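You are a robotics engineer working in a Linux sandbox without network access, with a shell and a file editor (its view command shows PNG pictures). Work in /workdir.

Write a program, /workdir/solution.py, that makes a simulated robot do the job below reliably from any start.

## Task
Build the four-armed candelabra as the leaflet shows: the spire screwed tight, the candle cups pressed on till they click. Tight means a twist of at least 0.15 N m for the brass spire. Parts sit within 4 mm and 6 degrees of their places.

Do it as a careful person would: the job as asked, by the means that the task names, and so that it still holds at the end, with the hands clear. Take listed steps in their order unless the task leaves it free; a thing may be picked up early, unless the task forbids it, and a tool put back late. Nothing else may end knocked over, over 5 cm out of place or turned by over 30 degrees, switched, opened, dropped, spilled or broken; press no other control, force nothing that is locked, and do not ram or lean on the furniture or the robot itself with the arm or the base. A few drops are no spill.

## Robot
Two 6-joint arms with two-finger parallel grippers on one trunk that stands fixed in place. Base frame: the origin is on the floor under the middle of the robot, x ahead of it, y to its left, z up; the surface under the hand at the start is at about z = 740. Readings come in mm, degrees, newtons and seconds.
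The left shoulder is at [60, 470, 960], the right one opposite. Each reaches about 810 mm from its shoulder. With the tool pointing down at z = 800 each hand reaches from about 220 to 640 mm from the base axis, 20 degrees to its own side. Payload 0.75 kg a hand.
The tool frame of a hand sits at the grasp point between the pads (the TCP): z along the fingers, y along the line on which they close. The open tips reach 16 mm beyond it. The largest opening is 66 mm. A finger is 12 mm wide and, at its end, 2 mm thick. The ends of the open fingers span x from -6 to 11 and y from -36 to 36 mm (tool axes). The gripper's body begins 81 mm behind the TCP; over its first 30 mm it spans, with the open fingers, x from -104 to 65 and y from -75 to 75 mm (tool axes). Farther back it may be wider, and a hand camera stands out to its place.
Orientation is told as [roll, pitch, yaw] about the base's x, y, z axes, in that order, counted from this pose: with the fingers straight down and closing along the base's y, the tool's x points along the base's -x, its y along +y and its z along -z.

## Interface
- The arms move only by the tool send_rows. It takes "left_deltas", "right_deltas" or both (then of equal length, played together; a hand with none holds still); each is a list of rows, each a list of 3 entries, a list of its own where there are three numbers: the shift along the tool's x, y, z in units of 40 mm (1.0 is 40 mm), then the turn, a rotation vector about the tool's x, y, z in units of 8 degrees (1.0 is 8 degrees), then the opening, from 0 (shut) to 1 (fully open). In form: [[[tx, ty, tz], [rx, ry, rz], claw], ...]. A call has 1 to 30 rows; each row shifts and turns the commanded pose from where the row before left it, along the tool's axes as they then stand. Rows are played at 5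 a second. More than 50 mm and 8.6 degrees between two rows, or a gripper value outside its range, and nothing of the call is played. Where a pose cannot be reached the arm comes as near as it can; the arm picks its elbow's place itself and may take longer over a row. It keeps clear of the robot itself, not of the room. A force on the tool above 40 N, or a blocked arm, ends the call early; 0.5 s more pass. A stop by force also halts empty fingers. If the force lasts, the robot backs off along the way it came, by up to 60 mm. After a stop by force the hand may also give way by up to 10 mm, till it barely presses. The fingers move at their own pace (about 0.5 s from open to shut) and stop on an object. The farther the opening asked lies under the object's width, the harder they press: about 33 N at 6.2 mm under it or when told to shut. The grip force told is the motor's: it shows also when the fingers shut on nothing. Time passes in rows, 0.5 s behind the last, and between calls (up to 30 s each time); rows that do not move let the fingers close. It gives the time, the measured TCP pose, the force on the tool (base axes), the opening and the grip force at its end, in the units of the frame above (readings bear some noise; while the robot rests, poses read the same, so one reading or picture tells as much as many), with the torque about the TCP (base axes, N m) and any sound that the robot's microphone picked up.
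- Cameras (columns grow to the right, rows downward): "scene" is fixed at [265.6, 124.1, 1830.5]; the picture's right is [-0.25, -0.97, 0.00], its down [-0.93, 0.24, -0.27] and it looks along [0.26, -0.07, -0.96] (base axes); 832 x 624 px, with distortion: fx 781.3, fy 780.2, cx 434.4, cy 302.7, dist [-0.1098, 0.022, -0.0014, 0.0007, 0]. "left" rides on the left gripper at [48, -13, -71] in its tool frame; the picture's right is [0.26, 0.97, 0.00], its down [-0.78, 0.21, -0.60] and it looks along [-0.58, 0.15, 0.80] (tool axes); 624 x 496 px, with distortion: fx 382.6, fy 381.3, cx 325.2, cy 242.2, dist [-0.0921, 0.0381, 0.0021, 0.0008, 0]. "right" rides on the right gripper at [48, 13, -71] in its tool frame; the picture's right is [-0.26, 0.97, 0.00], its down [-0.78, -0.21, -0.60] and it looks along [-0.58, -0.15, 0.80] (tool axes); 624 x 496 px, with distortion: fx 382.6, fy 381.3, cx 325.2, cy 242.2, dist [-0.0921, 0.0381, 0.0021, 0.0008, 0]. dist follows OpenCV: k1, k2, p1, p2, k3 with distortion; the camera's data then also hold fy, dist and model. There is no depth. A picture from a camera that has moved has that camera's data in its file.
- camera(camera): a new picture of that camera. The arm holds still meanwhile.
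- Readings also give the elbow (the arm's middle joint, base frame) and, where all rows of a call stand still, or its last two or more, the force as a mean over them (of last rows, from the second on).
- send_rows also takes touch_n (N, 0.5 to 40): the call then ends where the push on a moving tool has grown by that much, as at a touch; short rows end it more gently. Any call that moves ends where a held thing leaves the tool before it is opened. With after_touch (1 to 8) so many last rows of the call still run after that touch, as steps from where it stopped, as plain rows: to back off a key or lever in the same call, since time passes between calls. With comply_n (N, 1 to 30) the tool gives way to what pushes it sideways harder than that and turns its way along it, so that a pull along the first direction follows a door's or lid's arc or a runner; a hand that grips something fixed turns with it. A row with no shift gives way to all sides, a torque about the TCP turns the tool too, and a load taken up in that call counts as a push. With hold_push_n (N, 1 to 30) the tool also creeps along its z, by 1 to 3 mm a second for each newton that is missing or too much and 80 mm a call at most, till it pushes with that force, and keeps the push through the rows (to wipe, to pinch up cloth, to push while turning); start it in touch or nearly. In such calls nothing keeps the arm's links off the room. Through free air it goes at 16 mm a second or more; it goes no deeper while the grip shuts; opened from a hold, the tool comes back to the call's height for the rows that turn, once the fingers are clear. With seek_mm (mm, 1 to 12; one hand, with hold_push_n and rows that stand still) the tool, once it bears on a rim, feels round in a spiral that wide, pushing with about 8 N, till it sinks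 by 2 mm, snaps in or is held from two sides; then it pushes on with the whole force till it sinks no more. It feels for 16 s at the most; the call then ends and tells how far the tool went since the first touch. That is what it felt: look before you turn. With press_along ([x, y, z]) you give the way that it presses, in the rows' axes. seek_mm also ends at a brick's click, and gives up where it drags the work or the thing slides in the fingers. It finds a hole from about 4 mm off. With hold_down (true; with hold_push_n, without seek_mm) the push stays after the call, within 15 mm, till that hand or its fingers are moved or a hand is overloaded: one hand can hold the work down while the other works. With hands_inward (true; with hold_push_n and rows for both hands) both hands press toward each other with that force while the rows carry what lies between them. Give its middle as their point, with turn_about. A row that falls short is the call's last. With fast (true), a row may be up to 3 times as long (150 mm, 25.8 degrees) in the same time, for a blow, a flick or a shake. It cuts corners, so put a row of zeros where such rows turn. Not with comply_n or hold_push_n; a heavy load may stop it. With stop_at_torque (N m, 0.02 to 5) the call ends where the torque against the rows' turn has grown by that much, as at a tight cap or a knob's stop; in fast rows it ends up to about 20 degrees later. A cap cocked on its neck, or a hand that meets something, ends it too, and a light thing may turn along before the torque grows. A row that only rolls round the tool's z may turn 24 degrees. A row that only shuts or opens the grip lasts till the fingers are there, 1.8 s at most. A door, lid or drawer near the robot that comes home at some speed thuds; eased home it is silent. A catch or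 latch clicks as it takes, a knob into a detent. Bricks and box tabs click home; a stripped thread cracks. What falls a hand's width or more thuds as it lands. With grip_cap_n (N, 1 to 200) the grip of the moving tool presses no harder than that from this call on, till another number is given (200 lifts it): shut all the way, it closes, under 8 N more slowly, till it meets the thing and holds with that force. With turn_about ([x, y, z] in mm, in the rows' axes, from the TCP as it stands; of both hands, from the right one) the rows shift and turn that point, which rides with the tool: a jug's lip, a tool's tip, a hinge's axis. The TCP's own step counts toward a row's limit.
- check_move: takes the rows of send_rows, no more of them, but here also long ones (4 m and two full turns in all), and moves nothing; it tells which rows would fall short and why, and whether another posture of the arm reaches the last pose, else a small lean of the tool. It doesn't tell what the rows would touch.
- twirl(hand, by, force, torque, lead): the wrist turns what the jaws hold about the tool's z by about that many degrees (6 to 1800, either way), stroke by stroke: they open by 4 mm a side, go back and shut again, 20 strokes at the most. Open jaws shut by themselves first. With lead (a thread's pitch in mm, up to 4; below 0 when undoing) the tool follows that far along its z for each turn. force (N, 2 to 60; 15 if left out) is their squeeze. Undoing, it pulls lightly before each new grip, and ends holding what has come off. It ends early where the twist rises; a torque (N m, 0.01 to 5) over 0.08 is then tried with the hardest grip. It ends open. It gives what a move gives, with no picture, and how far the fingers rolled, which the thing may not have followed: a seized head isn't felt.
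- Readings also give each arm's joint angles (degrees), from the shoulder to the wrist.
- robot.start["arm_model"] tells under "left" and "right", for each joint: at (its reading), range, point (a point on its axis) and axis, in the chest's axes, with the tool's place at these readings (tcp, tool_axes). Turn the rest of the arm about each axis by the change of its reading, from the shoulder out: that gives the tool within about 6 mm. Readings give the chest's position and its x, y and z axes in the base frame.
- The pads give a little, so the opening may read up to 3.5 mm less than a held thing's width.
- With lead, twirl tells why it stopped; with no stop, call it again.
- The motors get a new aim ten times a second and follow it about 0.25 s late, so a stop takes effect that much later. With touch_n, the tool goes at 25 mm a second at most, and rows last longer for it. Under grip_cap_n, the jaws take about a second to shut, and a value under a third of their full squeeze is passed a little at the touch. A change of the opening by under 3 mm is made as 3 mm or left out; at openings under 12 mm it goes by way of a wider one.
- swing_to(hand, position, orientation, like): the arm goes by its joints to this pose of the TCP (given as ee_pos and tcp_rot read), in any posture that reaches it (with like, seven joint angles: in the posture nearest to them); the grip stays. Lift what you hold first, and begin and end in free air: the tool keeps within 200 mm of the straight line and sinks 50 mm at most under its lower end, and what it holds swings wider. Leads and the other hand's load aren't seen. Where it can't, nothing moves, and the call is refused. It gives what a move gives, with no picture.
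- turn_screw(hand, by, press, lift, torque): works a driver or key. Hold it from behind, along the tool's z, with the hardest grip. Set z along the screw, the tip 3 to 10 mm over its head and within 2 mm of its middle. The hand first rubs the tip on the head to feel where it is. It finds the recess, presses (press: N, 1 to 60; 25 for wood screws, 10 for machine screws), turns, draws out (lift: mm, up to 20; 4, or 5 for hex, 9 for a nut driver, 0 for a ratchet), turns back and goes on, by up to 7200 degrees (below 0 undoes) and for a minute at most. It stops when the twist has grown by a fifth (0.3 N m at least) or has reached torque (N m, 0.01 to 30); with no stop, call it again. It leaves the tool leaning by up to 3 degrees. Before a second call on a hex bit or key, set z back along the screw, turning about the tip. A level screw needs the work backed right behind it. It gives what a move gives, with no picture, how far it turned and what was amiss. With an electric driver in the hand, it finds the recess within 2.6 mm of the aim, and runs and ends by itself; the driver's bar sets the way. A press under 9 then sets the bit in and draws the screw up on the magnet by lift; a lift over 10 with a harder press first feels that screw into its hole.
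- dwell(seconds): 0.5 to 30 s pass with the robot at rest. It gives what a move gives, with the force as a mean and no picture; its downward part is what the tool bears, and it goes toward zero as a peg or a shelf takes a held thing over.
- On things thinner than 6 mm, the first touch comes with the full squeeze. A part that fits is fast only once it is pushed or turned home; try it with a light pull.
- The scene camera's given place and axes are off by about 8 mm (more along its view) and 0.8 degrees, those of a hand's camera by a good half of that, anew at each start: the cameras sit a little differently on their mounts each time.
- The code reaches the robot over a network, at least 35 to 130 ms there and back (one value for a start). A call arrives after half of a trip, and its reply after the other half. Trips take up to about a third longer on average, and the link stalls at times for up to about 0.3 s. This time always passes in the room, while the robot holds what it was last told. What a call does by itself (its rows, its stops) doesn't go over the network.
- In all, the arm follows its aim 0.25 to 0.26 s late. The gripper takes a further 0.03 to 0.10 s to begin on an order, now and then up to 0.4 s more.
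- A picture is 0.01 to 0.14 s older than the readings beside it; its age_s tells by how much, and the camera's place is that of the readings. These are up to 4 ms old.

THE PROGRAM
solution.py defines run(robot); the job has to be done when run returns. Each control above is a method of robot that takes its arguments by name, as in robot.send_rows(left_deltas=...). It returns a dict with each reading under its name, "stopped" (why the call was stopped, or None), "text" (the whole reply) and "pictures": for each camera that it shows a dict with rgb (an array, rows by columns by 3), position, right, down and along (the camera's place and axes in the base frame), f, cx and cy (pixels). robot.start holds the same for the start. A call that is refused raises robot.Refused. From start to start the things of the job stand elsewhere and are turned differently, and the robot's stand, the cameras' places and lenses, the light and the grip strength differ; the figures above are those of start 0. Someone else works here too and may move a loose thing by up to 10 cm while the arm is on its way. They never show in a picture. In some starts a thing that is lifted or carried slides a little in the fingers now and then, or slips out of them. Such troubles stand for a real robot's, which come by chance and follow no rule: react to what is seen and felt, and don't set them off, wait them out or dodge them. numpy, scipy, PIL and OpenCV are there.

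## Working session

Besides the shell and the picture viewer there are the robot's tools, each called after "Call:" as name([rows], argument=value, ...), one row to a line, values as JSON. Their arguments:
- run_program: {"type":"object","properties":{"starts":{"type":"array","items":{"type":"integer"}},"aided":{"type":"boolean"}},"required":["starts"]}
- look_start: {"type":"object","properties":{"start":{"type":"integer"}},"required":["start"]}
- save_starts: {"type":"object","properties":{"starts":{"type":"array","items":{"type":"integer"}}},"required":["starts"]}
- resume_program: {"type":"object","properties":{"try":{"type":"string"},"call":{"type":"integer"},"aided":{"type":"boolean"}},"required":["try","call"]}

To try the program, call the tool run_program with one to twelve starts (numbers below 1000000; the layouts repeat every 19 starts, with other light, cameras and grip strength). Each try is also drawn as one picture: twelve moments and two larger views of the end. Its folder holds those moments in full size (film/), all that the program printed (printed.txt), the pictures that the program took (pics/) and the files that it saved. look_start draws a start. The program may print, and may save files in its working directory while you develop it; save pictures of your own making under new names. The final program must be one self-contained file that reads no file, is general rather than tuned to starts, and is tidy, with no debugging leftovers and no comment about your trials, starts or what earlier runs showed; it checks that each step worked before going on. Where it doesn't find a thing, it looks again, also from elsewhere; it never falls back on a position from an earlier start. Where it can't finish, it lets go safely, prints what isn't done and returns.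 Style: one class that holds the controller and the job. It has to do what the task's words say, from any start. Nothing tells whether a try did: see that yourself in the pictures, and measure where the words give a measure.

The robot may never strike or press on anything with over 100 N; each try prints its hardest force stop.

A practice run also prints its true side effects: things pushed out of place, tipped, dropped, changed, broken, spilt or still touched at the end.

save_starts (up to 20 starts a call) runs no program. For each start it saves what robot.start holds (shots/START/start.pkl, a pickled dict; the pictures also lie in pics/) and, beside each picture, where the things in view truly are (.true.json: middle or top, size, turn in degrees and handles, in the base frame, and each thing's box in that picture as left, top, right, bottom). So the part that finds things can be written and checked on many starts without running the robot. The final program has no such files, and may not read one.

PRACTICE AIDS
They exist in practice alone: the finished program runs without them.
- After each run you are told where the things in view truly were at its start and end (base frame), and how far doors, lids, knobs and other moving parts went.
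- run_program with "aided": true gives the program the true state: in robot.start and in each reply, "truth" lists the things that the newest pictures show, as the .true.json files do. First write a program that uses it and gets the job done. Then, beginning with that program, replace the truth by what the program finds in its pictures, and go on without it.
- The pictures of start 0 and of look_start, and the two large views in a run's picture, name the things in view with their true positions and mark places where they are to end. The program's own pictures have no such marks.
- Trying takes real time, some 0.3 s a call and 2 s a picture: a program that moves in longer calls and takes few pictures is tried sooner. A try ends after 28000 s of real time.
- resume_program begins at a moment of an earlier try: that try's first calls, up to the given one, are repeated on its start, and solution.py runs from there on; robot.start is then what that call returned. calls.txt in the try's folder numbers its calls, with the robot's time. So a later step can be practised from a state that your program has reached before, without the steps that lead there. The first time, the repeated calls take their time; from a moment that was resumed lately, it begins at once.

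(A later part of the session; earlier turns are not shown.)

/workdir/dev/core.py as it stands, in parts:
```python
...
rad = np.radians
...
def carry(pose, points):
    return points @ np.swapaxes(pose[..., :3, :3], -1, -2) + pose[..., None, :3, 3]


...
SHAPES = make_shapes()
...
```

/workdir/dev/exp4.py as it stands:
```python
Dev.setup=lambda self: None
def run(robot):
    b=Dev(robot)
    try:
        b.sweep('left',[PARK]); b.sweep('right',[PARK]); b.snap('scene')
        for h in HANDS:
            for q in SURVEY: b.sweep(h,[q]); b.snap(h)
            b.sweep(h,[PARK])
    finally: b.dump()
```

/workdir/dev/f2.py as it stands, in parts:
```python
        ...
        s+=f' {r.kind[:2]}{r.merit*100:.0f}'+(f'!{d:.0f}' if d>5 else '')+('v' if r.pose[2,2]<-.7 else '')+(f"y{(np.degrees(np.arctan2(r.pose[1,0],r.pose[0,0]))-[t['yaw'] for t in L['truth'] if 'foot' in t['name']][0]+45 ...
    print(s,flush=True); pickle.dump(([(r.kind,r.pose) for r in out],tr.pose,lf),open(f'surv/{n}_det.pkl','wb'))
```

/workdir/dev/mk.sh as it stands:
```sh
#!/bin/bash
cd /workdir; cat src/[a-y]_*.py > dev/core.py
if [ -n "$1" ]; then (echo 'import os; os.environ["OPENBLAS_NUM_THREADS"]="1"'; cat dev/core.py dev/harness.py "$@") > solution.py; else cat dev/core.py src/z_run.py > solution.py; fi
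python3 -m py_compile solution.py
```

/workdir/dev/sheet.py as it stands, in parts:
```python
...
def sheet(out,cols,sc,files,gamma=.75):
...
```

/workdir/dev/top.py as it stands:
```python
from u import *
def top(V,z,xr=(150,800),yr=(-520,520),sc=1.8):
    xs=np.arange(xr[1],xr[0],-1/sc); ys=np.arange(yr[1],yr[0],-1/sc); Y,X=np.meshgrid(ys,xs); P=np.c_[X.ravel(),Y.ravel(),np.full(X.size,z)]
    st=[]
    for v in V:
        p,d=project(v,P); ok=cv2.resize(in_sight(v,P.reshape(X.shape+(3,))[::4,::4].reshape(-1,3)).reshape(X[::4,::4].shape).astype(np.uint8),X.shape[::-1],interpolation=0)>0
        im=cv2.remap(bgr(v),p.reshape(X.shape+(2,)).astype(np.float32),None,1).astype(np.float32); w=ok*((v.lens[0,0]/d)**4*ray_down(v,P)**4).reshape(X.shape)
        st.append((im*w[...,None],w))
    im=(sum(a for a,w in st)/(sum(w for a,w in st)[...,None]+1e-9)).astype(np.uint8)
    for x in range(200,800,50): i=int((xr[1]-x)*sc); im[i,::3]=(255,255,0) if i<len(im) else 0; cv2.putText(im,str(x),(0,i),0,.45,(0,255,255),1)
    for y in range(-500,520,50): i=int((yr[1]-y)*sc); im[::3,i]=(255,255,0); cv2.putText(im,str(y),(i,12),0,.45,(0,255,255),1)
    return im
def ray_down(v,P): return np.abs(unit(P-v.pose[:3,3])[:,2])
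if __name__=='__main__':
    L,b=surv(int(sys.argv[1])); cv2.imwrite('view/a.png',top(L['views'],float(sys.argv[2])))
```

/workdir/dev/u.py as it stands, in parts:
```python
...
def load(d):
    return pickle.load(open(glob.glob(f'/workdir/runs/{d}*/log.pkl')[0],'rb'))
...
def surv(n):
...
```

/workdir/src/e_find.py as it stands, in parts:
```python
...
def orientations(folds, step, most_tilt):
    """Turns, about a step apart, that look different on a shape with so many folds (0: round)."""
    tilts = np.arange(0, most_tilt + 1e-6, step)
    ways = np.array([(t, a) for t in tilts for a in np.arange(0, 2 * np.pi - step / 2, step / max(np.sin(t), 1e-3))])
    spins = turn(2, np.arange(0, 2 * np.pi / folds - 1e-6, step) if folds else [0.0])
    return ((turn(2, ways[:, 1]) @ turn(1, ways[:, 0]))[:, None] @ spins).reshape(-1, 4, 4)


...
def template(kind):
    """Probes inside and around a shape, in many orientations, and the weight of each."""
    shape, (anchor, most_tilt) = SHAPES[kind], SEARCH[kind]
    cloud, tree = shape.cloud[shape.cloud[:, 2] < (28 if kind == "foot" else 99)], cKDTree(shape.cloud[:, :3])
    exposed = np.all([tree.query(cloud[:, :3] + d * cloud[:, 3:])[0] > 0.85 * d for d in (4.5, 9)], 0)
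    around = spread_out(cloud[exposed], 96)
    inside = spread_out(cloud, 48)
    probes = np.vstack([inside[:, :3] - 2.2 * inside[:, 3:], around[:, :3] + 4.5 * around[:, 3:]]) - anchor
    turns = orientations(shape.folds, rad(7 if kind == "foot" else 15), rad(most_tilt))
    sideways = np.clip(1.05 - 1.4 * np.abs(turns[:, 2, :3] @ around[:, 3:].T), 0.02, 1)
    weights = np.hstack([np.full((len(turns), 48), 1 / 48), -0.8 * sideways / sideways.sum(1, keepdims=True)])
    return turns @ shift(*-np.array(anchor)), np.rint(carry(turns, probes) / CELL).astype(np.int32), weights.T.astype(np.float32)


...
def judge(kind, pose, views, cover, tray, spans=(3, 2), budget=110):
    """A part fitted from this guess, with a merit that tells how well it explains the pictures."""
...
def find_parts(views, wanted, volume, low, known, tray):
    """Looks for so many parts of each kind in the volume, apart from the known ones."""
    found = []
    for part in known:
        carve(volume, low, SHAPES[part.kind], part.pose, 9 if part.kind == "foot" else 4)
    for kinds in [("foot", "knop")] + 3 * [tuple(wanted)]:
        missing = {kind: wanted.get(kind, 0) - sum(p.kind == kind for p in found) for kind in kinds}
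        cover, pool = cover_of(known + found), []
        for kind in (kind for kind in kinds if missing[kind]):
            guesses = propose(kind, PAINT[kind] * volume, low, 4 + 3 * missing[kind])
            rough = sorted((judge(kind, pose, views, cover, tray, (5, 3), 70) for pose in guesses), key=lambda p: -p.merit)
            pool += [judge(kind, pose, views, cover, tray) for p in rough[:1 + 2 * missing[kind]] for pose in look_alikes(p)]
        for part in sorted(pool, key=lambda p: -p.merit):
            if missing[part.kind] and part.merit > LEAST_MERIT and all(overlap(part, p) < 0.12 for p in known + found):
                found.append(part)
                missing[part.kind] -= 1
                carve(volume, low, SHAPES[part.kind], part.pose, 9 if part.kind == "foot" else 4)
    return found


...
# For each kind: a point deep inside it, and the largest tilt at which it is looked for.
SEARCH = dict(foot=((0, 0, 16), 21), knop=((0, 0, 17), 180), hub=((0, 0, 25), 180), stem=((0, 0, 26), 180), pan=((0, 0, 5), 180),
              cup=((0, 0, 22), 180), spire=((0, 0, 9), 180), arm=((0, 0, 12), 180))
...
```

Call:
run_program(starts=[29,30,31,32,33,34,35,36,37], aided=true)

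```text
start 29: the program ran to its end; ended at 68 s after 41 calls; force stops 0; side effects: none; picture: runs/011_start29/film.png
truly, at the start (base frame, mm): candelabra foot middle [388.0, -98.0, 842.0], turned -122.0 degrees; baluster stem middle [328.0, 184.0, 758.0], turned 110.0 degrees; four-way hub middle [606.0, 131.0, 772.0], turned -45.0 degrees; copper knop middle [531.0, 18.0, 769.0], turned -97.0 degrees; scroll arm middle [437.0, 300.0, 748.0], turned -106.0 degrees; drip pan middle [451.0, -294.0, 765.0], turned -90.0 degrees; scroll arm middle [483.0, 171.0, 794.0], turned 180.0 degrees; drip pan middle [451.0, -384.0, 765.0], turned -90.0 degrees; scroll arm middle [583.0, 277.0, 754.0], turned -51.0 degrees; drip pan middle [536.0, -294.0, 765.0], turned -90.0 degrees; scroll arm middle [442.0, 108.0, 760.0], turned -97.0 degrees; drip pan middle [536.0, -384.0, 765.0], turned -90.0 degrees; brass spire middle [599.0, -173.0, 763.0], turned 176.0 degrees; candle cup middle [620.0, 29.0, 764.0], turned 85.0 degrees; candle cup middle [534.0, -67.0, 765.0], turned -120.0 degrees; candle cup middle [393.0, -238.0, 757.0], turned -131.0 degrees
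truly, at the end (base frame, mm): candelabra foot middle [388.0, -98.0, 842.0], turned -122.0 degrees; baluster stem middle [328.0, 184.0, 758.0], turned 110.0 degrees; four-way hub middle [606.0, 131.0, 772.0], turned -45.0 degrees; copper knop middle [531.0, 18.0, 769.0], turned -97.0 degrees; scroll arm middle [437.0, 300.0, 748.0], turned -106.0 degrees; drip pan middle [451.0, -294.0, 765.0], turned -90.0 degrees; scroll arm middle [483.0, 171.0, 794.0], turned 180.0 degrees; drip pan middle [451.0, -384.0, 765.0], turned -90.0 degrees; scroll arm middle [583.0, 277.0, 754.0], turned -51.0 degrees; drip pan middle [536.0, -294.0, 765.0], turned -90.0 degrees; scroll arm middle [442.0, 108.0, 760.0], turned -97.0 degrees; drip pan middle [536.0, -384.0, 765.0], turned -90.0 degrees; brass spire middle [599.0, -173.0, 763.0], turned 176.0 degrees; candle cup middle [620.0, 29.0, 764.0], turned 85.0 degrees; candle cup middle [534.0, -67.0, 765.0], turned -120.0 degrees; candle cup middle [393.0, -238.0, 757.0], turned -131.0 degrees

start 30: the program ran to its end; ended at 68 s after 41 calls; force stops 0; side effects: none; picture: runs/011_start30/film.png
truly, at the start (base frame, mm): candelabra foot middle [452.0, -170.0, 845.0], turned -95.0 degrees; baluster stem middle [744.0, 316.0, 758.0], turned -109.0 degrees; four-way hub middle [606.0, 131.0, 772.0], turned -45.0 degrees; copper knop middle [565.0, -106.0, 769.0], turned -31.0 degrees; scroll arm middle [515.0, 299.0, 748.0], turned -145.0 degrees; drip pan middle [451.0, -294.0, 765.0], turned -90.0 degrees; scroll arm middle [448.0, 150.0, 760.0], turned 95.0 degrees; drip pan middle [451.0, -384.0, 765.0], turned -90.0 degrees; scroll arm middle [539.0, -49.0, 760.0], turned 143.0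 degrees; drip pan middle [536.0, -294.0, 765.0], turned -90.0 degrees; scroll arm middle [450.0, 61.0, 760.0], turned -156.0 degrees; drip pan middle [536.0, -384.0, 765.0], turned -90.0 degrees; brass spire middle [667.0, -56.0, 752.0], turned 27.0 degrees; candle cup middle [643.0, -72.0, 764.0], turned 141.0 degrees; candle cup middle [690.0, -92.0, 752.0], turned 103.0 degrees; candle cup middle [616.0, -364.0, 771.0], turned -90.0 degrees
truly, at the end (base frame, mm): candelabra foot middle [452.0, -170.0, 845.0], turned -95.0 degrees; baluster stem middle [744.0, 316.0, 758.0], turned -109.0 degrees; four-way hub middle [606.0, 131.0, 772.0], turned -45.0 degrees; copper knop middle [565.0, -106.0, 769.0], turned -31.0 degrees; scroll arm middle [515.0, 299.0, 748.0], turned -145.0 degrees; drip pan middle [451.0, -294.0, 765.0], turned -90.0 degrees; scroll arm middle [448.0, 150.0, 760.0], turned 95.0 degrees; drip pan middle [451.0, -384.0, 765.0], turned -90.0 degrees; scroll arm middle [539.0, -49.0, 760.0], turned 143.0 degrees; drip pan middle [536.0, -294.0, 765.0], turned -90.0 degrees; scroll arm middle [450.0, 61.0, 760.0], turned -156.0 degrees; drip pan middle [536.0, -384.0, 765.0], turned -90.0 degrees; brass spire middle [667.0, -56.0, 752.0], turned 27.0 degrees; candle cup middle [643.0, -72.0, 764.0], turned 141.0 degrees; candle cup middle [690.0, -92.0, 752.0], turned 103.0 degrees; candle cup middle [616.0, -364.0, 771.0], turned -90.0 degrees

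start 31: the program ran to its end; ended at 67 s after 41 calls; force stops 0; side effects: none; picture: runs/011_start31/film.png
truly, at the start (base frame, mm): candelabra foot middle [436.0, 34.0, 845.0], turned 74.0 degrees; baluster stem middle [423.0, 419.0, 759.0], turned -6.0 degrees; four-way hub middle [606.0, 231.0, 772.0], turned -45.0 degrees; copper knop middle [635.0, 29.0, 769.0], turned -122.0 degrees; scroll arm middle [414.0, 307.0, 757.0], turned -25.0 degrees; drip pan middle [451.0, -194.0, 765.0], turned -90.0 degrees; scroll arm middle [578.0, 342.0, 755.0], turned 76.0 degrees; drip pan middle [451.0, -284.0, 765.0], turned -90.0 degrees; scroll arm middle [483.0, 221.0, 794.0], turned 180.0 degrees; drip pan middle [536.0, -194.0, 765.0], turned -90.0 degrees; scroll arm middle [483.0, 171.0, 794.0], turned 180.0 degrees; drip pan middle [536.0, -284.0, 765.0], turned -90.0 degrees; brass spire middle [580.0, 92.0, 762.0], turned -132.0 degrees; candle cup middle [562.0, 34.0, 765.0], turned -104.0 degrees; candle cup middle [541.0, -126.0, 765.0], turned 82.0 degrees; candle cup middle [611.0, -312.0, 765.0], turned -73.0 degrees
truly, at the end (base frame, mm): candelabra foot middle [436.0, 34.0, 845.0], turned 74.0 degrees; baluster stem middle [423.0, 419.0, 759.0], turned -6.0 degrees; four-way hub middle [606.0, 231.0, 772.0], turned -45.0 degrees; copper knop middle [635.0, 29.0, 769.0], turned -122.0 degrees; scroll arm middle [414.0, 307.0, 757.0], turned -25.0 degrees; drip pan middle [451.0, -194.0, 765.0], turned -90.0 degrees; scroll arm middle [578.0, 342.0, 755.0], turned 76.0 degrees; drip pan middle [451.0, -284.0, 765.0], turned -90.0 degrees; scroll arm middle [483.0, 221.0, 794.0], turned 180.0 degrees; drip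 pan middle [536.0, -194.0, 765.0], turned -90.0 degrees; scroll arm middle [483.0, 171.0, 794.0], turned 180.0 degrees; drip pan middle [536.0, -284.0, 765.0], turned -90.0 degrees; brass spire middle [580.0, 92.0, 762.0], turned -132.0 degrees; candle cup middle [562.0, 34.0, 765.0], turned -104.0 degrees; candle cup middle [541.0, -126.0, 765.0], turned 82.0 degrees; candle cup middle [611.0, -312.0, 765.0], turned -73.0 degrees

start 32: the program ran to its end; ended at 68 s after 41 calls; force stops 0; side effects: none; picture: runs/011_start32/film.png
truly, at the start (base frame, mm): candelabra foot middle [426.0, -47.0, 845.0], turned -112.0 degrees; baluster stem middle [566.0, 339.0, 785.0], turned 152.0 degrees; four-way hub middle [608.0, 228.0, 772.0], turned -47.0 degrees; copper knop middle [598.0, 129.0, 769.0], turned 48.0 degrees; scroll arm middle [462.0, 280.0, 760.0], turned 123.0 degrees; drip pan middle [440.0, -192.0, 765.0], turned -92.0 degrees; scroll arm middle [505.0, 87.0, 760.0], turned 153.0 degrees; drip pan middle [438.0, -282.0, 765.0], turned -92.0 degrees; scroll arm middle [485.0, 222.0, 794.0], turned 178.0 degrees; drip pan middle [525.0, -195.0, 765.0], turned -92.0 degrees; scroll arm middle [366.0, 202.0, 748.0], turned 74.0 degrees; drip pan middle [523.0, -285.0, 765.0], turned -92.0 degrees; brass spire middle [543.0, -127.0, 762.0], turned -69.0 degrees; candle cup middle [594.0, 27.0, 765.0], turned -89.0 degrees; candle cup middle [657.0, 25.0, 759.0], turned 55.0 degrees; candle cup middle [439.0, -384.0, 753.0], turned -121.0 degrees
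truly, at the end (base frame, mm): candelabra foot middle [426.0, -47.0, 845.0], turned -112.0 degrees; baluster stem middle [566.0, 339.0, 785.0], turned 152.0 degrees; four-way hub middle [608.0, 228.0, 772.0], turned -47.0 degrees; copper knop middle [598.0, 129.0, 769.0], turned 48.0 degrees; scroll arm middle [462.0, 280.0, 760.0], turned 123.0 degrees; drip pan middle [440.0, -192.0, 765.0], turned -92.0 degrees; scroll arm middle [505.0, 87.0, 760.0], turned 153.0 degrees; drip pan middle [438.0, -282.0, 765.0], turned -92.0 degrees; scroll arm middle [485.0, 222.0, 794.0], turned 178.0 degrees; drip pan middle [525.0, -195.0, 765.0], turned -92.0 degrees; scroll arm middle [366.0, 202.0, 748.0], turned 74.0 degrees; drip pan middle [523.0, -285.0, 765.0], turned -92.0 degrees; brass spire middle [543.0, -127.0, 762.0], turned -69.0 degrees; candle cup middle [594.0, 27.0, 765.0], turned -89.0 degrees; candle cup middle [657.0, 25.0, 759.0], turned 55.0 degrees; candle cup middle [439.0, -384.0, 753.0], turned -121.0 degrees

start 33: the program ran to its end; ended at 69 s after 41 calls; force stops 0; side effects: none; picture: runs/011_start33/film.png
truly, at the start (base frame, mm): candelabra foot middle [394.0, -5.0, 843.0], turned 100.0 degrees; baluster stem middle [718.0, 274.0, 758.0], turned 85.0 degrees; four-way hub middle [606.0, 181.0, 772.0], turned -45.0 degrees; copper knop middle [622.0, -48.0, 769.0], turned 17.0 degrees; scroll arm middle [588.0, 294.0, 758.0], turned -128.0 degrees; drip pan middle [451.0, -244.0, 765.0], turned -90.0 degrees; scroll arm middle [394.0, 210.0, 754.0], turned 19.0 degrees; drip pan middle [451.0, -334.0, 765.0], turned -90.0 degrees; scroll arm middle [483.0, 171.0, 794.0], turned 180.0 degrees; drip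 pan middle [536.0, -244.0, 765.0], turned -90.0 degrees; scroll arm middle [483.0, 121.0, 794.0], turned 180.0 degrees; drip pan middle [536.0, -334.0, 765.0], turned -90.0 degrees; brass spire middle [690.0, -201.0, 750.0], turned 85.0 degrees; candle cup middle [520.0, -145.0, 765.0], turned 113.0 degrees; candle cup middle [531.0, -81.0, 765.0], turned -162.0 degrees; candle cup middle [541.0, -431.0, 757.0], turned -98.0 degrees
truly, at the end (base frame, mm): candelabra foot middle [394.0, -5.0, 843.0], turned 100.0 degrees; baluster stem middle [718.0, 274.0, 758.0], turned 85.0 degrees; four-way hub middle [606.0, 181.0, 772.0], turned -45.0 degrees; copper knop middle [622.0, -48.0, 769.0], turned 17.0 degrees; scroll arm middle [588.0, 294.0, 758.0], turned -128.0 degrees; drip pan middle [451.0, -244.0, 765.0], turned -90.0 degrees; scroll arm middle [394.0, 210.0, 754.0], turned 19.0 degrees; drip pan middle [451.0, -334.0, 765.0], turned -90.0 degrees; scroll arm middle [483.0, 171.0, 794.0], turned 180.0 degrees; drip pan middle [536.0, -244.0, 765.0], turned -90.0 degrees; scroll arm middle [483.0, 121.0, 794.0], turned 180.0 degrees; drip pan middle [536.0, -334.0, 765.0], turned -90.0 degrees; brass spire middle [690.0, -201.0, 750.0], turned 85.0 degrees; candle cup middle [520.0, -145.0, 765.0], turned 113.0 degrees; candle cup middle [531.0, -81.0, 765.0], turned -162.0 degrees; candle cup middle [541.0, -431.0, 757.0], turned -98.0 degrees

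start 34: the program ran to its end; ended at 67 s after 41 calls; force stops 0; side effects: none; picture: runs/011_start34/film.png
truly, at the start (base frame, mm): candelabra foot middle [379.0, 24.0, 841.0], turned 78.0 degrees; baluster stem middle [663.0, 374.0, 773.0], turned -46.0 degrees; four-way hub middle [606.0, 231.0, 772.0], turned -45.0 degrees; copper knop middle [628.0, 15.0, 769.0], turned -11.0 degrees; drip pan middle [451.0, -194.0, 765.0], turned -90.0 degrees; scroll arm middle [426.0, 285.0, 756.0], turned -156.0 degrees; drip pan middle [451.0, -284.0, 765.0], turned -90.0 degrees; scroll arm middle [484.0, 221.0, 794.0], turned 180.0 degrees; drip pan middle [536.0, -194.0, 765.0], turned -90.0 degrees; scroll arm middle [404.0, 307.0, 757.0], turned 180.0 degrees; drip pan middle [536.0, -284.0, 765.0], turned -90.0 degrees; brass spire middle [582.0, -47.0, 763.0], turned 127.0 degrees; candle cup middle [671.0, -255.0, 753.0], turned -118.0 degrees; candle cup middle [633.0, 112.0, 765.0], turned 64.0 degrees; candle cup middle [665.0, -369.0, 753.0], turned 73.0 degrees; candle cup middle [394.0, -405.0, 752.0], turned -83.0 degrees
truly, at the end (base frame, mm): candelabra foot middle [379.0, 24.0, 841.0], turned 78.0 degrees; baluster stem middle [663.0, 374.0, 773.0], turned -46.0 degrees; four-way hub middle [606.0, 231.0, 772.0], turned -45.0 degrees; copper knop middle [628.0, 15.0, 769.0], turned -11.0 degrees; scroll arm middle [507.0, 340.0, 760.0], turned 9.0 degrees; drip pan middle [451.0, -194.0, 765.0], turned -90.0 degrees; scroll arm middle [426.0, 285.0, 756.0], turned -156.0 degrees; drip pan middle [451.0, -284.0, 765.0], turned -90.0 degrees; scroll arm middle [484.0, 221.0, 794.0], turned 180.0 degrees; drip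 pan middle [536.0, -194.0, 765.0], turned -90.0 degrees; scroll arm middle [404.0, 307.0, 757.0], turned 180.0 degrees; drip pan middle [536.0, -284.0, 765.0], turned -90.0 degrees; brass spire middle [582.0, -47.0, 763.0], turned 127.0 degrees; candle cup middle [671.0, -255.0, 753.0], turned -118.0 degrees; candle cup middle [633.0, 112.0, 765.0], turned 64.0 degrees; candle cup middle [665.0, -369.0, 753.0], turned 73.0 degrees

start 35: the program ran to its end; ended at 67 s after 41 calls; force stops 0; side effects: none; picture: runs/011_start35/film.png
truly, at the start (base frame, mm): candelabra foot middle [448.0, -72.0, 845.0], turned 118.0 degrees; baluster stem middle [621.0, 238.0, 785.0], turned -91.0 degrees; four-way hub middle [614.0, 153.0, 772.0], turned -46.0 degrees; copper knop middle [601.0, -98.0, 769.0], turned 86.0 degrees; scroll arm middle [503.0, 309.0, 754.0], turned -37.0 degrees; drip pan middle [449.0, -268.0, 765.0], turned -91.0 degrees; scroll arm middle [468.0, 259.0, 758.0], turned -112.0 degrees; drip pan middle [446.0, -358.0, 765.0], turned -91.0 degrees; scroll arm middle [441.0, 93.0, 761.0], turned 167.0 degrees; drip pan middle [533.0, -270.0, 765.0], turned -91.0 degrees; scroll arm middle [460.0, 58.0, 760.0], turned 3.0 degrees; drip pan middle [531.0, -360.0, 765.0], turned -91.0 degrees; brass spire middle [640.0, -212.0, 763.0], turned -7.0 degrees; candle cup middle [622.0, -154.0, 765.0], turned 85.0 degrees; candle cup middle [613.0, -282.0, 771.0], turned -91.0 degrees; candle cup middle [430.0, -412.0, 765.0], turned 139.0 degrees
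truly, at the end (base frame, mm): candelabra foot middle [448.0, -72.0, 845.0], turned 118.0 degrees; baluster stem middle [621.0, 238.0, 785.0], turned -91.0 degrees; four-way hub middle [614.0, 153.0, 772.0], turned -46.0 degrees; copper knop middle [601.0, -98.0, 769.0], turned 86.0 degrees; scroll arm middle [503.0, 309.0, 754.0], turned -37.0 degrees; drip pan middle [449.0, -268.0, 765.0], turned -91.0 degrees; scroll arm middle [468.0, 259.0, 758.0], turned -112.0 degrees; drip pan middle [446.0, -358.0, 765.0], turned -91.0 degrees; scroll arm middle [441.0, 93.0, 761.0], turned 167.0 degrees; drip pan middle [533.0, -270.0, 765.0], turned -91.0 degrees; scroll arm middle [460.0, 58.0, 760.0], turned 3.0 degrees; drip pan middle [531.0, -360.0, 765.0], turned -91.0 degrees; brass spire middle [640.0, -212.0, 763.0], turned -7.0 degrees; candle cup middle [622.0, -154.0, 765.0], turned 85.0 degrees; candle cup middle [613.0, -282.0, 771.0], turned -91.0 degrees; candle cup middle [430.0, -412.0, 765.0], turned 139.0 degrees

start 36: the program ran to its end; ended at 67 s after 41 calls; force stops 0; side effects: none; picture: runs/011_start36/film.png
truly, at the start (base frame, mm): candelabra foot middle [382.0, -43.0, 842.0], turned -139.0 degrees; baluster stem middle [488.0, 105.0, 785.0], turned 108.0 degrees; four-way hub middle [629.0, 318.0, 772.0], turned 92.0 degrees; copper knop middle [604.0, 25.0, 769.0], turned 129.0 degrees; scroll arm middle [479.0, 336.0, 757.0], turned -122.0 degrees; drip pan middle [441.0, -205.0, 765.0], turned -91.0 degrees; scroll arm middle [562.0, 295.0, 760.0], turned 98.0 degrees; drip pan middle [440.0, -295.0, 765.0], turned -91.0 degrees; scroll arm middle [430.0, 213.0, 759.0], turned 31.0 degrees; drip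 pan middle [526.0, -205.0, 765.0], turned -91.0 degrees; scroll arm middle [478.0, 160.0, 794.0], turned 179.0 degrees; drip pan middle [525.0, -295.0, 765.0], turned -91.0 degrees; brass spire middle [577.0, 182.0, 762.0], turned 60.0 degrees; candle cup middle [595.0, -85.0, 765.0], turned -72.0 degrees; candle cup middle [549.0, -1.0, 765.0], turned 95.0 degrees; candle cup middle [658.0, -303.0, 757.0], turned -9.0 degrees
truly, at the end (base frame, mm): candelabra foot middle [382.0, -43.0, 842.0], turned -139.0 degrees; baluster stem middle [488.0, 105.0, 785.0], turned 108.0 degrees; four-way hub middle [629.0, 318.0, 772.0], turned 92.0 degrees; copper knop middle [604.0, 25.0, 769.0], turned 129.0 degrees; scroll arm middle [479.0, 336.0, 757.0], turned -122.0 degrees; drip pan middle [441.0, -205.0, 765.0], turned -91.0 degrees; scroll arm middle [562.0, 295.0, 760.0], turned 98.0 degrees; drip pan middle [440.0, -295.0, 765.0], turned -91.0 degrees; scroll arm middle [430.0, 213.0, 759.0], turned 31.0 degrees; drip pan middle [526.0, -205.0, 765.0], turned -91.0 degrees; scroll arm middle [478.0, 160.0, 794.0], turned 179.0 degrees; drip pan middle [525.0, -295.0, 765.0], turned -91.0 degrees; brass spire middle [577.0, 182.0, 762.0], turned 60.0 degrees; candle cup middle [595.0, -85.0, 765.0], turned -72.0 degrees; candle cup middle [549.0, -1.0, 765.0], turned 95.0 degrees; candle cup middle [658.0, -303.0, 757.0], turned -9.0 degrees

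start 37: the program ran to its end; ended at 67 s after 41 calls; force stops 0; side effects: none; picture: runs/011_start37/film.png
truly, at the start (base frame, mm): candelabra foot middle [438.0, -92.0, 845.0], turned -153.0 degrees; baluster stem middle [594.0, 323.0, 773.0], turned 6.0 degrees; four-way hub middle [659.0, 219.0, 770.0], turned 176.0 degrees; copper knop middle [558.0, 96.0, 769.0], turned -15.0 degrees; scroll arm middle [487.0, 345.0, 748.0], turned -166.0 degrees; drip pan middle [451.0, -244.0, 765.0], turned -90.0 degrees; scroll arm middle [445.0, 47.0, 760.0], turned 137.0 degrees; drip pan middle [451.0, -334.0, 765.0], turned -90.0 degrees; scroll arm middle [483.0, 171.0, 794.0], turned 180.0 degrees; drip pan middle [536.0, -244.0, 765.0], turned -90.0 degrees; scroll arm middle [574.0, 198.0, 760.0], turned 106.0 degrees; drip pan middle [536.0, -334.0, 765.0], turned -90.0 degrees; brass spire middle [596.0, 33.0, 763.0], turned -140.0 degrees; candle cup middle [601.0, -170.0, 765.0], turned -47.0 degrees; candle cup middle [669.0, -213.0, 753.0], turned 65.0 degrees; candle cup middle [663.0, -314.0, 759.0], turned 15.0 degrees
truly, at the end (base frame, mm): candelabra foot middle [438.0, -92.0, 845.0], turned -153.0 degrees; baluster stem middle [594.0, 323.0, 773.0], turned 6.0 degrees; four-way hub middle [659.0, 219.0, 770.0], turned 176.0 degrees; copper knop middle [558.0, 96.0, 769.0], turned -15.0 degrees; scroll arm middle [487.0, 345.0, 748.0], turned -166.0 degrees; drip pan middle [451.0, -244.0, 765.0], turned -90.0 degrees; scroll arm middle [445.0, 47.0, 760.0], turned 137.0 degrees; drip pan middle [451.0, -334.0, 765.0], turned -90.0 degrees; scroll arm middle [483.0, 171.0, 794.0], turned 180.0 degrees; drip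 pan middle [536.0, -244.0, 765.0], turned -90.0 degrees; scroll arm middle [574.0, 198.0, 760.0], turned 106.0 degrees; drip pan middle [536.0, -334.0, 765.0], turned -90.0 degrees; brass spire middle [596.0, 33.0, 763.0], turned -140.0 degrees; candle cup middle [601.0, -170.0, 765.0], turned -47.0 degrees; candle cup middle [669.0, -213.0, 753.0], turned 65.0 degrees; candle cup middle [663.0, -314.0, 759.0], turned 15.0 degrees
```

```bash
cd /workdir && cat dev/calall.py; (python3 dev/calall.py 011 29 30 31 32 33 >/tmp/a.txt 2>&1 & python3 dev/calall.py 011 34 35 36 37 > /tmp/b.txt 2>&1; wait); cat /tmp/a.txt /tmp/b.txt
```

```text
from u import *
cv2.setNumThreads(1)
for d in sys.argv[1:]:
    L=pickle.load(open(d+'/log.pkl','rb')); b=builder(L); V=L['views'][:19]; t=time.time()
    r=b.calibrate(V); L['scene']=b.scene_errors; L['views']=V; L['marks']=r.marks; L['calls']=None; L['start']=None
    for v in V: v.blocks=None
    n=int(d.split('start')[-1]); pickle.dump(L,open(f'surv/{n}.pkl','wb'))
    m=r.marks; tb=m[(abs(m[:,2]-740)<6)&(m[:,0]>220)&(m[:,0]<700)]
    A=np.c_[np.ones(len(tb)),tb[:,0]-450,tb[:,1]]; w=np.ones(len(tb))
    for i in range(10): c=np.linalg.lstsq(A*w[:,None],tb[:,2]*w,rcond=None)[0]; w=1/np.sqrt(1+((A@c-tb[:,2])/.7)**2)
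    print(n,round(time.time()-t,1),r.sightings.min(),r.sightings[0],len(m),len(tb),'table',c*[1,300,300],np.sqrt(np.diag(r.covariance))[[0,1,2,3,4,5]]*573)
Traceback (most recent call last):
  File "/workdir/dev/calall.py", line 4, in <module>
    L=pickle.load(open(d+'/log.pkl','rb')); b=builder(L); V=L['views'][:19]; t=time.time()
                  ~~~~^^^^^^^^^^^^^^^^^^^
FileNotFoundError: [Errno 2] No such file or directory: '011/log.pkl'
Traceback (most recent call last):
  File "/workdir/dev/calall.py", line 4, in <module>
    L=pickle.load(open(d+'/log.pkl','rb')); b=builder(L); V=L['views'][:19]; t=time.time()
                  ~~~~^^^^^^^^^^^^^^^^^^^
FileNotFoundError: [Errno 2] No such file or directory: '011/log.pkl'
```

```bash
cd /workdir && python3 - <<'E'
s=open('src/e_find.py').read()
s=s.replace("""    turns = orientations(shape.folds, rad(7 if kind == "foot" else 15), rad(most_tilt))""","""    turns = orientations(0, rad(4), rad(most_tilt)) if kind == "foot" else orientations(shape.folds, rad(15), rad(most_tilt))""")
s=s.replace("""            rough = sorted((judge(kind, pose, views, cover, tray, (5, 3), 70) for pose in guesses), key=lambda p: -p.merit)
""","""            spans = (12, 8, 5, 3) if kind == "foot" else (5, 3)
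            rough = sorted((judge(kind, pose, views, cover, tray, spans, 70) for pose in guesses), key=lambda p: -p.merit)
""")
s=s.replace("foot=((0, 0, 16), 21)","foot=((0, 0, 16), 16)")
open('src/e_find.py','w').write(s)
E
dev/mk.sh dev/exp4.py
(python3 dev/calall.py runs/011_start{29,30,31,32,33} >/tmp/a.txt 2>&1 & python3 dev/calall.py runs/011_start{34,35,36,37} > /tmp/b.txt 2>&1; wait); cat /tmp/a.txt /tmp/b.txt; (python3 dev/f2.py 23 24 29 30 31 32 33 & python3 dev/f2.py 25 28 34 35 36 37; wait)
```

```text
29 10.9 96 310 561 17 table [745.2  -7.2  -0.2] [0.3 0.5 0.5 0.2 0.2 3.9]
30 14.4 83 479 801 11 table [741.1   3.9   1. ] [0.3 0.5 0.5 0.2 0.2 3.9]
31 16.3 65 388 613 8 table [737.5   1.4   2.4] [0.3 0.5 0.5 0.2 0.2 3.9]
32 14.7 129 430 735 9 table [744.2   0.1  -0.6] [0.3 0.5 0.5 0.2 0.2 3.9]
33 13.0 115 483 662 25 table [741.3  -0.4  -3.6] [0.3 0.5 0.5 0.2 0.2 3.9]
34 12.7 96 440 674 7 table [745.3  -4.8  -0.8] [0.3 0.5 0.5 0.2 0.2 3.9]
35 11.8 87 432 630 2 table [  0.  923.5 376.2] [0.3 0.5 0.5 0.2 0.2 3.9]
36 14.0 141 542 805 20 table [739.7  -1.6  -0.1] [0.3 0.5 0.5 0.2 0.2 3.9]
37 15.1 116 375 716 2 table [   0.  1278.9  329.2] [0.3 0.5 0.5 0.2 0.2 3.9]
23 17s n=17 [-1.5 -2.  -3.2] fo31y9 st53 hu47 kn42 sp46 ar52 ar50 ar38 ar36 pa55 pa55 pa55 pa53 cu44 cu34 cu32 cu31!86
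25 17s n=17 [ 0.2 -0.7  1.6] fo28y-27 st39 hu41 kn39 sp44 ar44 ar43 ar43 ar38 pa57 pa53 pa53 pa52 cu40 cu28!99 cu27 cu34
24 16s n=17 [ 9.1 -9.9  1.6] fo29!10y-16 st39 hu31!6 kn41 sp51 ar44 ar39 ar38 ar38 pa56!7 pa55!5 pa54!7 pa49!6 cu39!6 cu36!7 cu33!79 cu29
28 17s n=17 [-6.8 -0.8 -3.3] fo31y-6 st53 hu46 kn49 sp59 ar53 ar46 ar44 ar42 pa59 pa58 pa56 pa55 cu33 cu31 cu36!99 cu32
34 16s n=17 [1.4 4.2 1.3] fo29y-5 st46 hu50 kn48 sp53 ar51 ar51 ar47 ar40 pa57 pa54 pa54 pa54 cu40 cu40 cu32!99 cu32
29 18s n=16 [-1.8 -0.4  0.3] fo39y-1 st42 hu40 kn49 sp59 ar52 ar52 ar49 ar37 pa68 pa66 pa64 pa55 cu35 cu34 cu34
35 19s n=16 [1.1 3.5 5.1] fo34y-0 st46 hu41 kn51 sp48 ar47 ar47 ar46 ar46 pa64 pa63 pa61 pa56 cu52 cu34 cu24
30 22s n=16 [ 1.4 -0.4  4. ] fo34y-2 st39 hu38 kn44 sp46 ar54 ar54 ar50 ar52 pa56 pa56 pa51 pa49 cu47 cu29 cu31
36 16s n=17 [ 3.  -9.4  0.6] fo36y3 st42 hu40!6 kn44 sp47 ar51!7 ar50!6 ar42 ar40!6 pa59!6 pa58 pa53!5 pa52!6 cu40!7 cu35!99 cu33 cu31
31 27s n=12 [-2.5  0.  -1.8] st31 hu42 kn41 sp48 ar52 pa61 pa59 pa57 pa55 cu35 cu30 cu28
37 19s n=16 [0.3 1.3 3.9] fo35y-7 st48 hu33 kn42 sp52 ar52 ar47 ar42 ar33 pa58 pa56 pa51 pa46 cu35 cu34 cu30
32 17s n=17 [ 2.9 -2.3  4. ] fo35y-7 st48 hu42 kn46 sp43 ar54 ar52 ar51 ar40 pa56 pa56 pa55 pa53 cu41 cu36 cu34!99 cu33
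33 18s n=16 [-5.6  6.2 -3.9] fo31y1 st36 hu40 kn47 sp54 ar49 ar43!5 ar43 ar37 pa66 pa65 pa65 pa61 cu37 cu36 cu35
```

```bash
cd /workdir && cat > dev/f3.py <<'E'
from top import *
ims=[]
for n in map(int,sys.argv[1:]):
    L,b=surv(n); V=L['views']; D,tr,lf=pickle.load(open(f'surv/{n}_det.pkl','rb')); sc=.85
    im=top(V,760,(200,800),(-540,540),sc)
    for k,T in D:
        c=carry(T,SHAPES[k].middle[None])[0]; cv2.circle(im,(int((540-c[1])*sc),int((800-c[0])*sc)),4,(0,0,255),-1)
    cv2.putText(im,str(n),(20,480),0,1,(255,255,255),2); ims.append(im)
sheet('view/a.png',2,1,ims,gamma=.8)
E
python3 dev/f3.py 22 29 30 33 35 37
```

```text
Traceback (most recent call last):
  File "/workdir/dev/f3.py", line 5, in <module>
    im=top(V,760,(200,800),(-540,540),sc)
  File "/workdir/dev/top.py", line 10, in top
    for x in range(200,800,50): i=int((xr[1]-x)*sc); im[i,::3]=(255,255,0) if i<len(im) else 0; cv2.putText(im,str(x),(0,i),0,.45,(0,255,255),1)
                                                     ~~^^^^^^^
IndexError: index 510 is out of bounds for axis 0 with size 510
```

View /workdir/view/a.png

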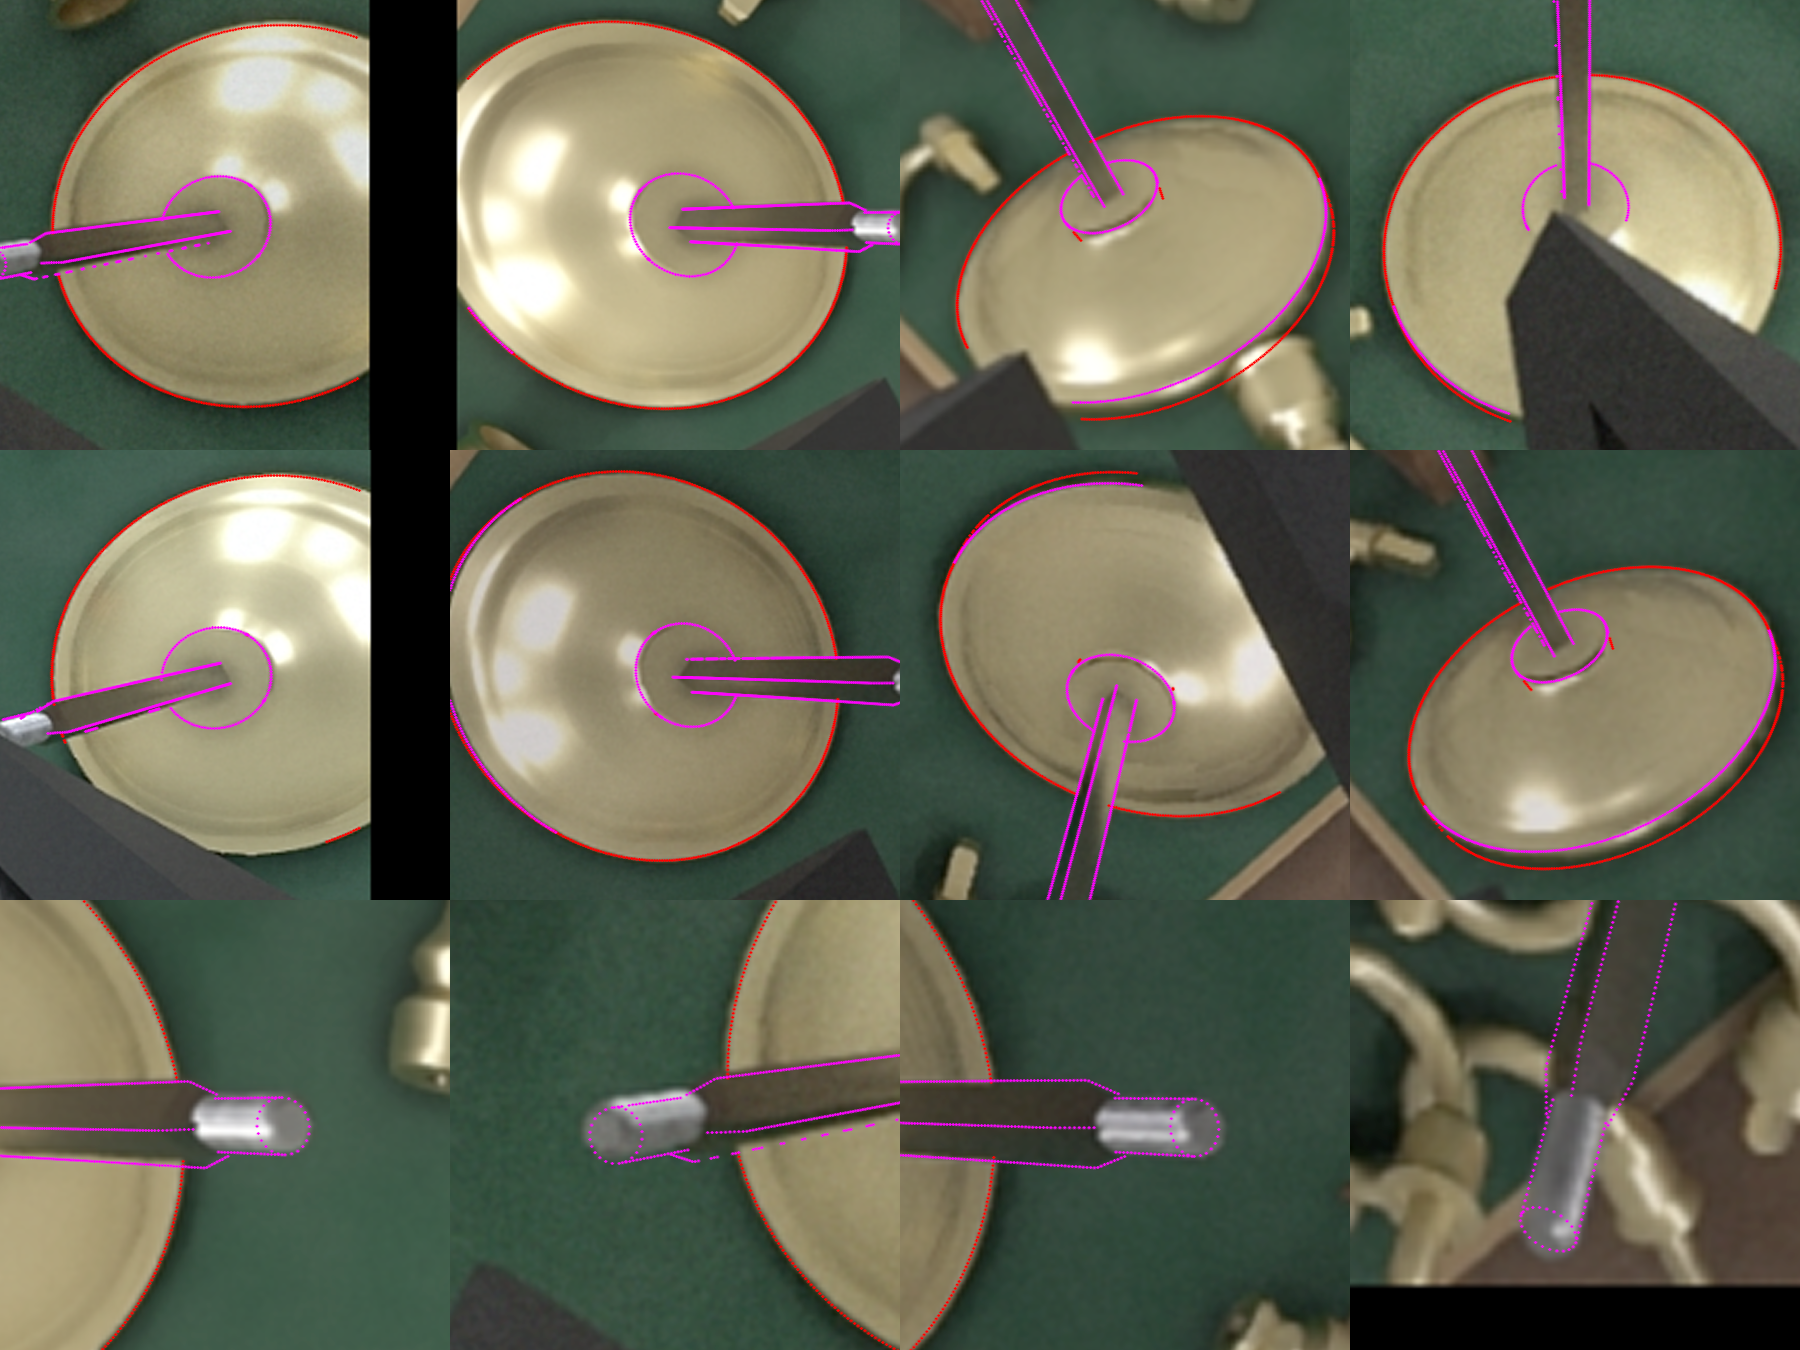

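```bash
cd /workdir && sed -i 's/(200,800),(-540,540)/(190,800),(-540,540)/' dev/f3.py && rm view/a.png; python3 dev/f3.py 22 29 30 33 35 37
```

```text
(no output)
```

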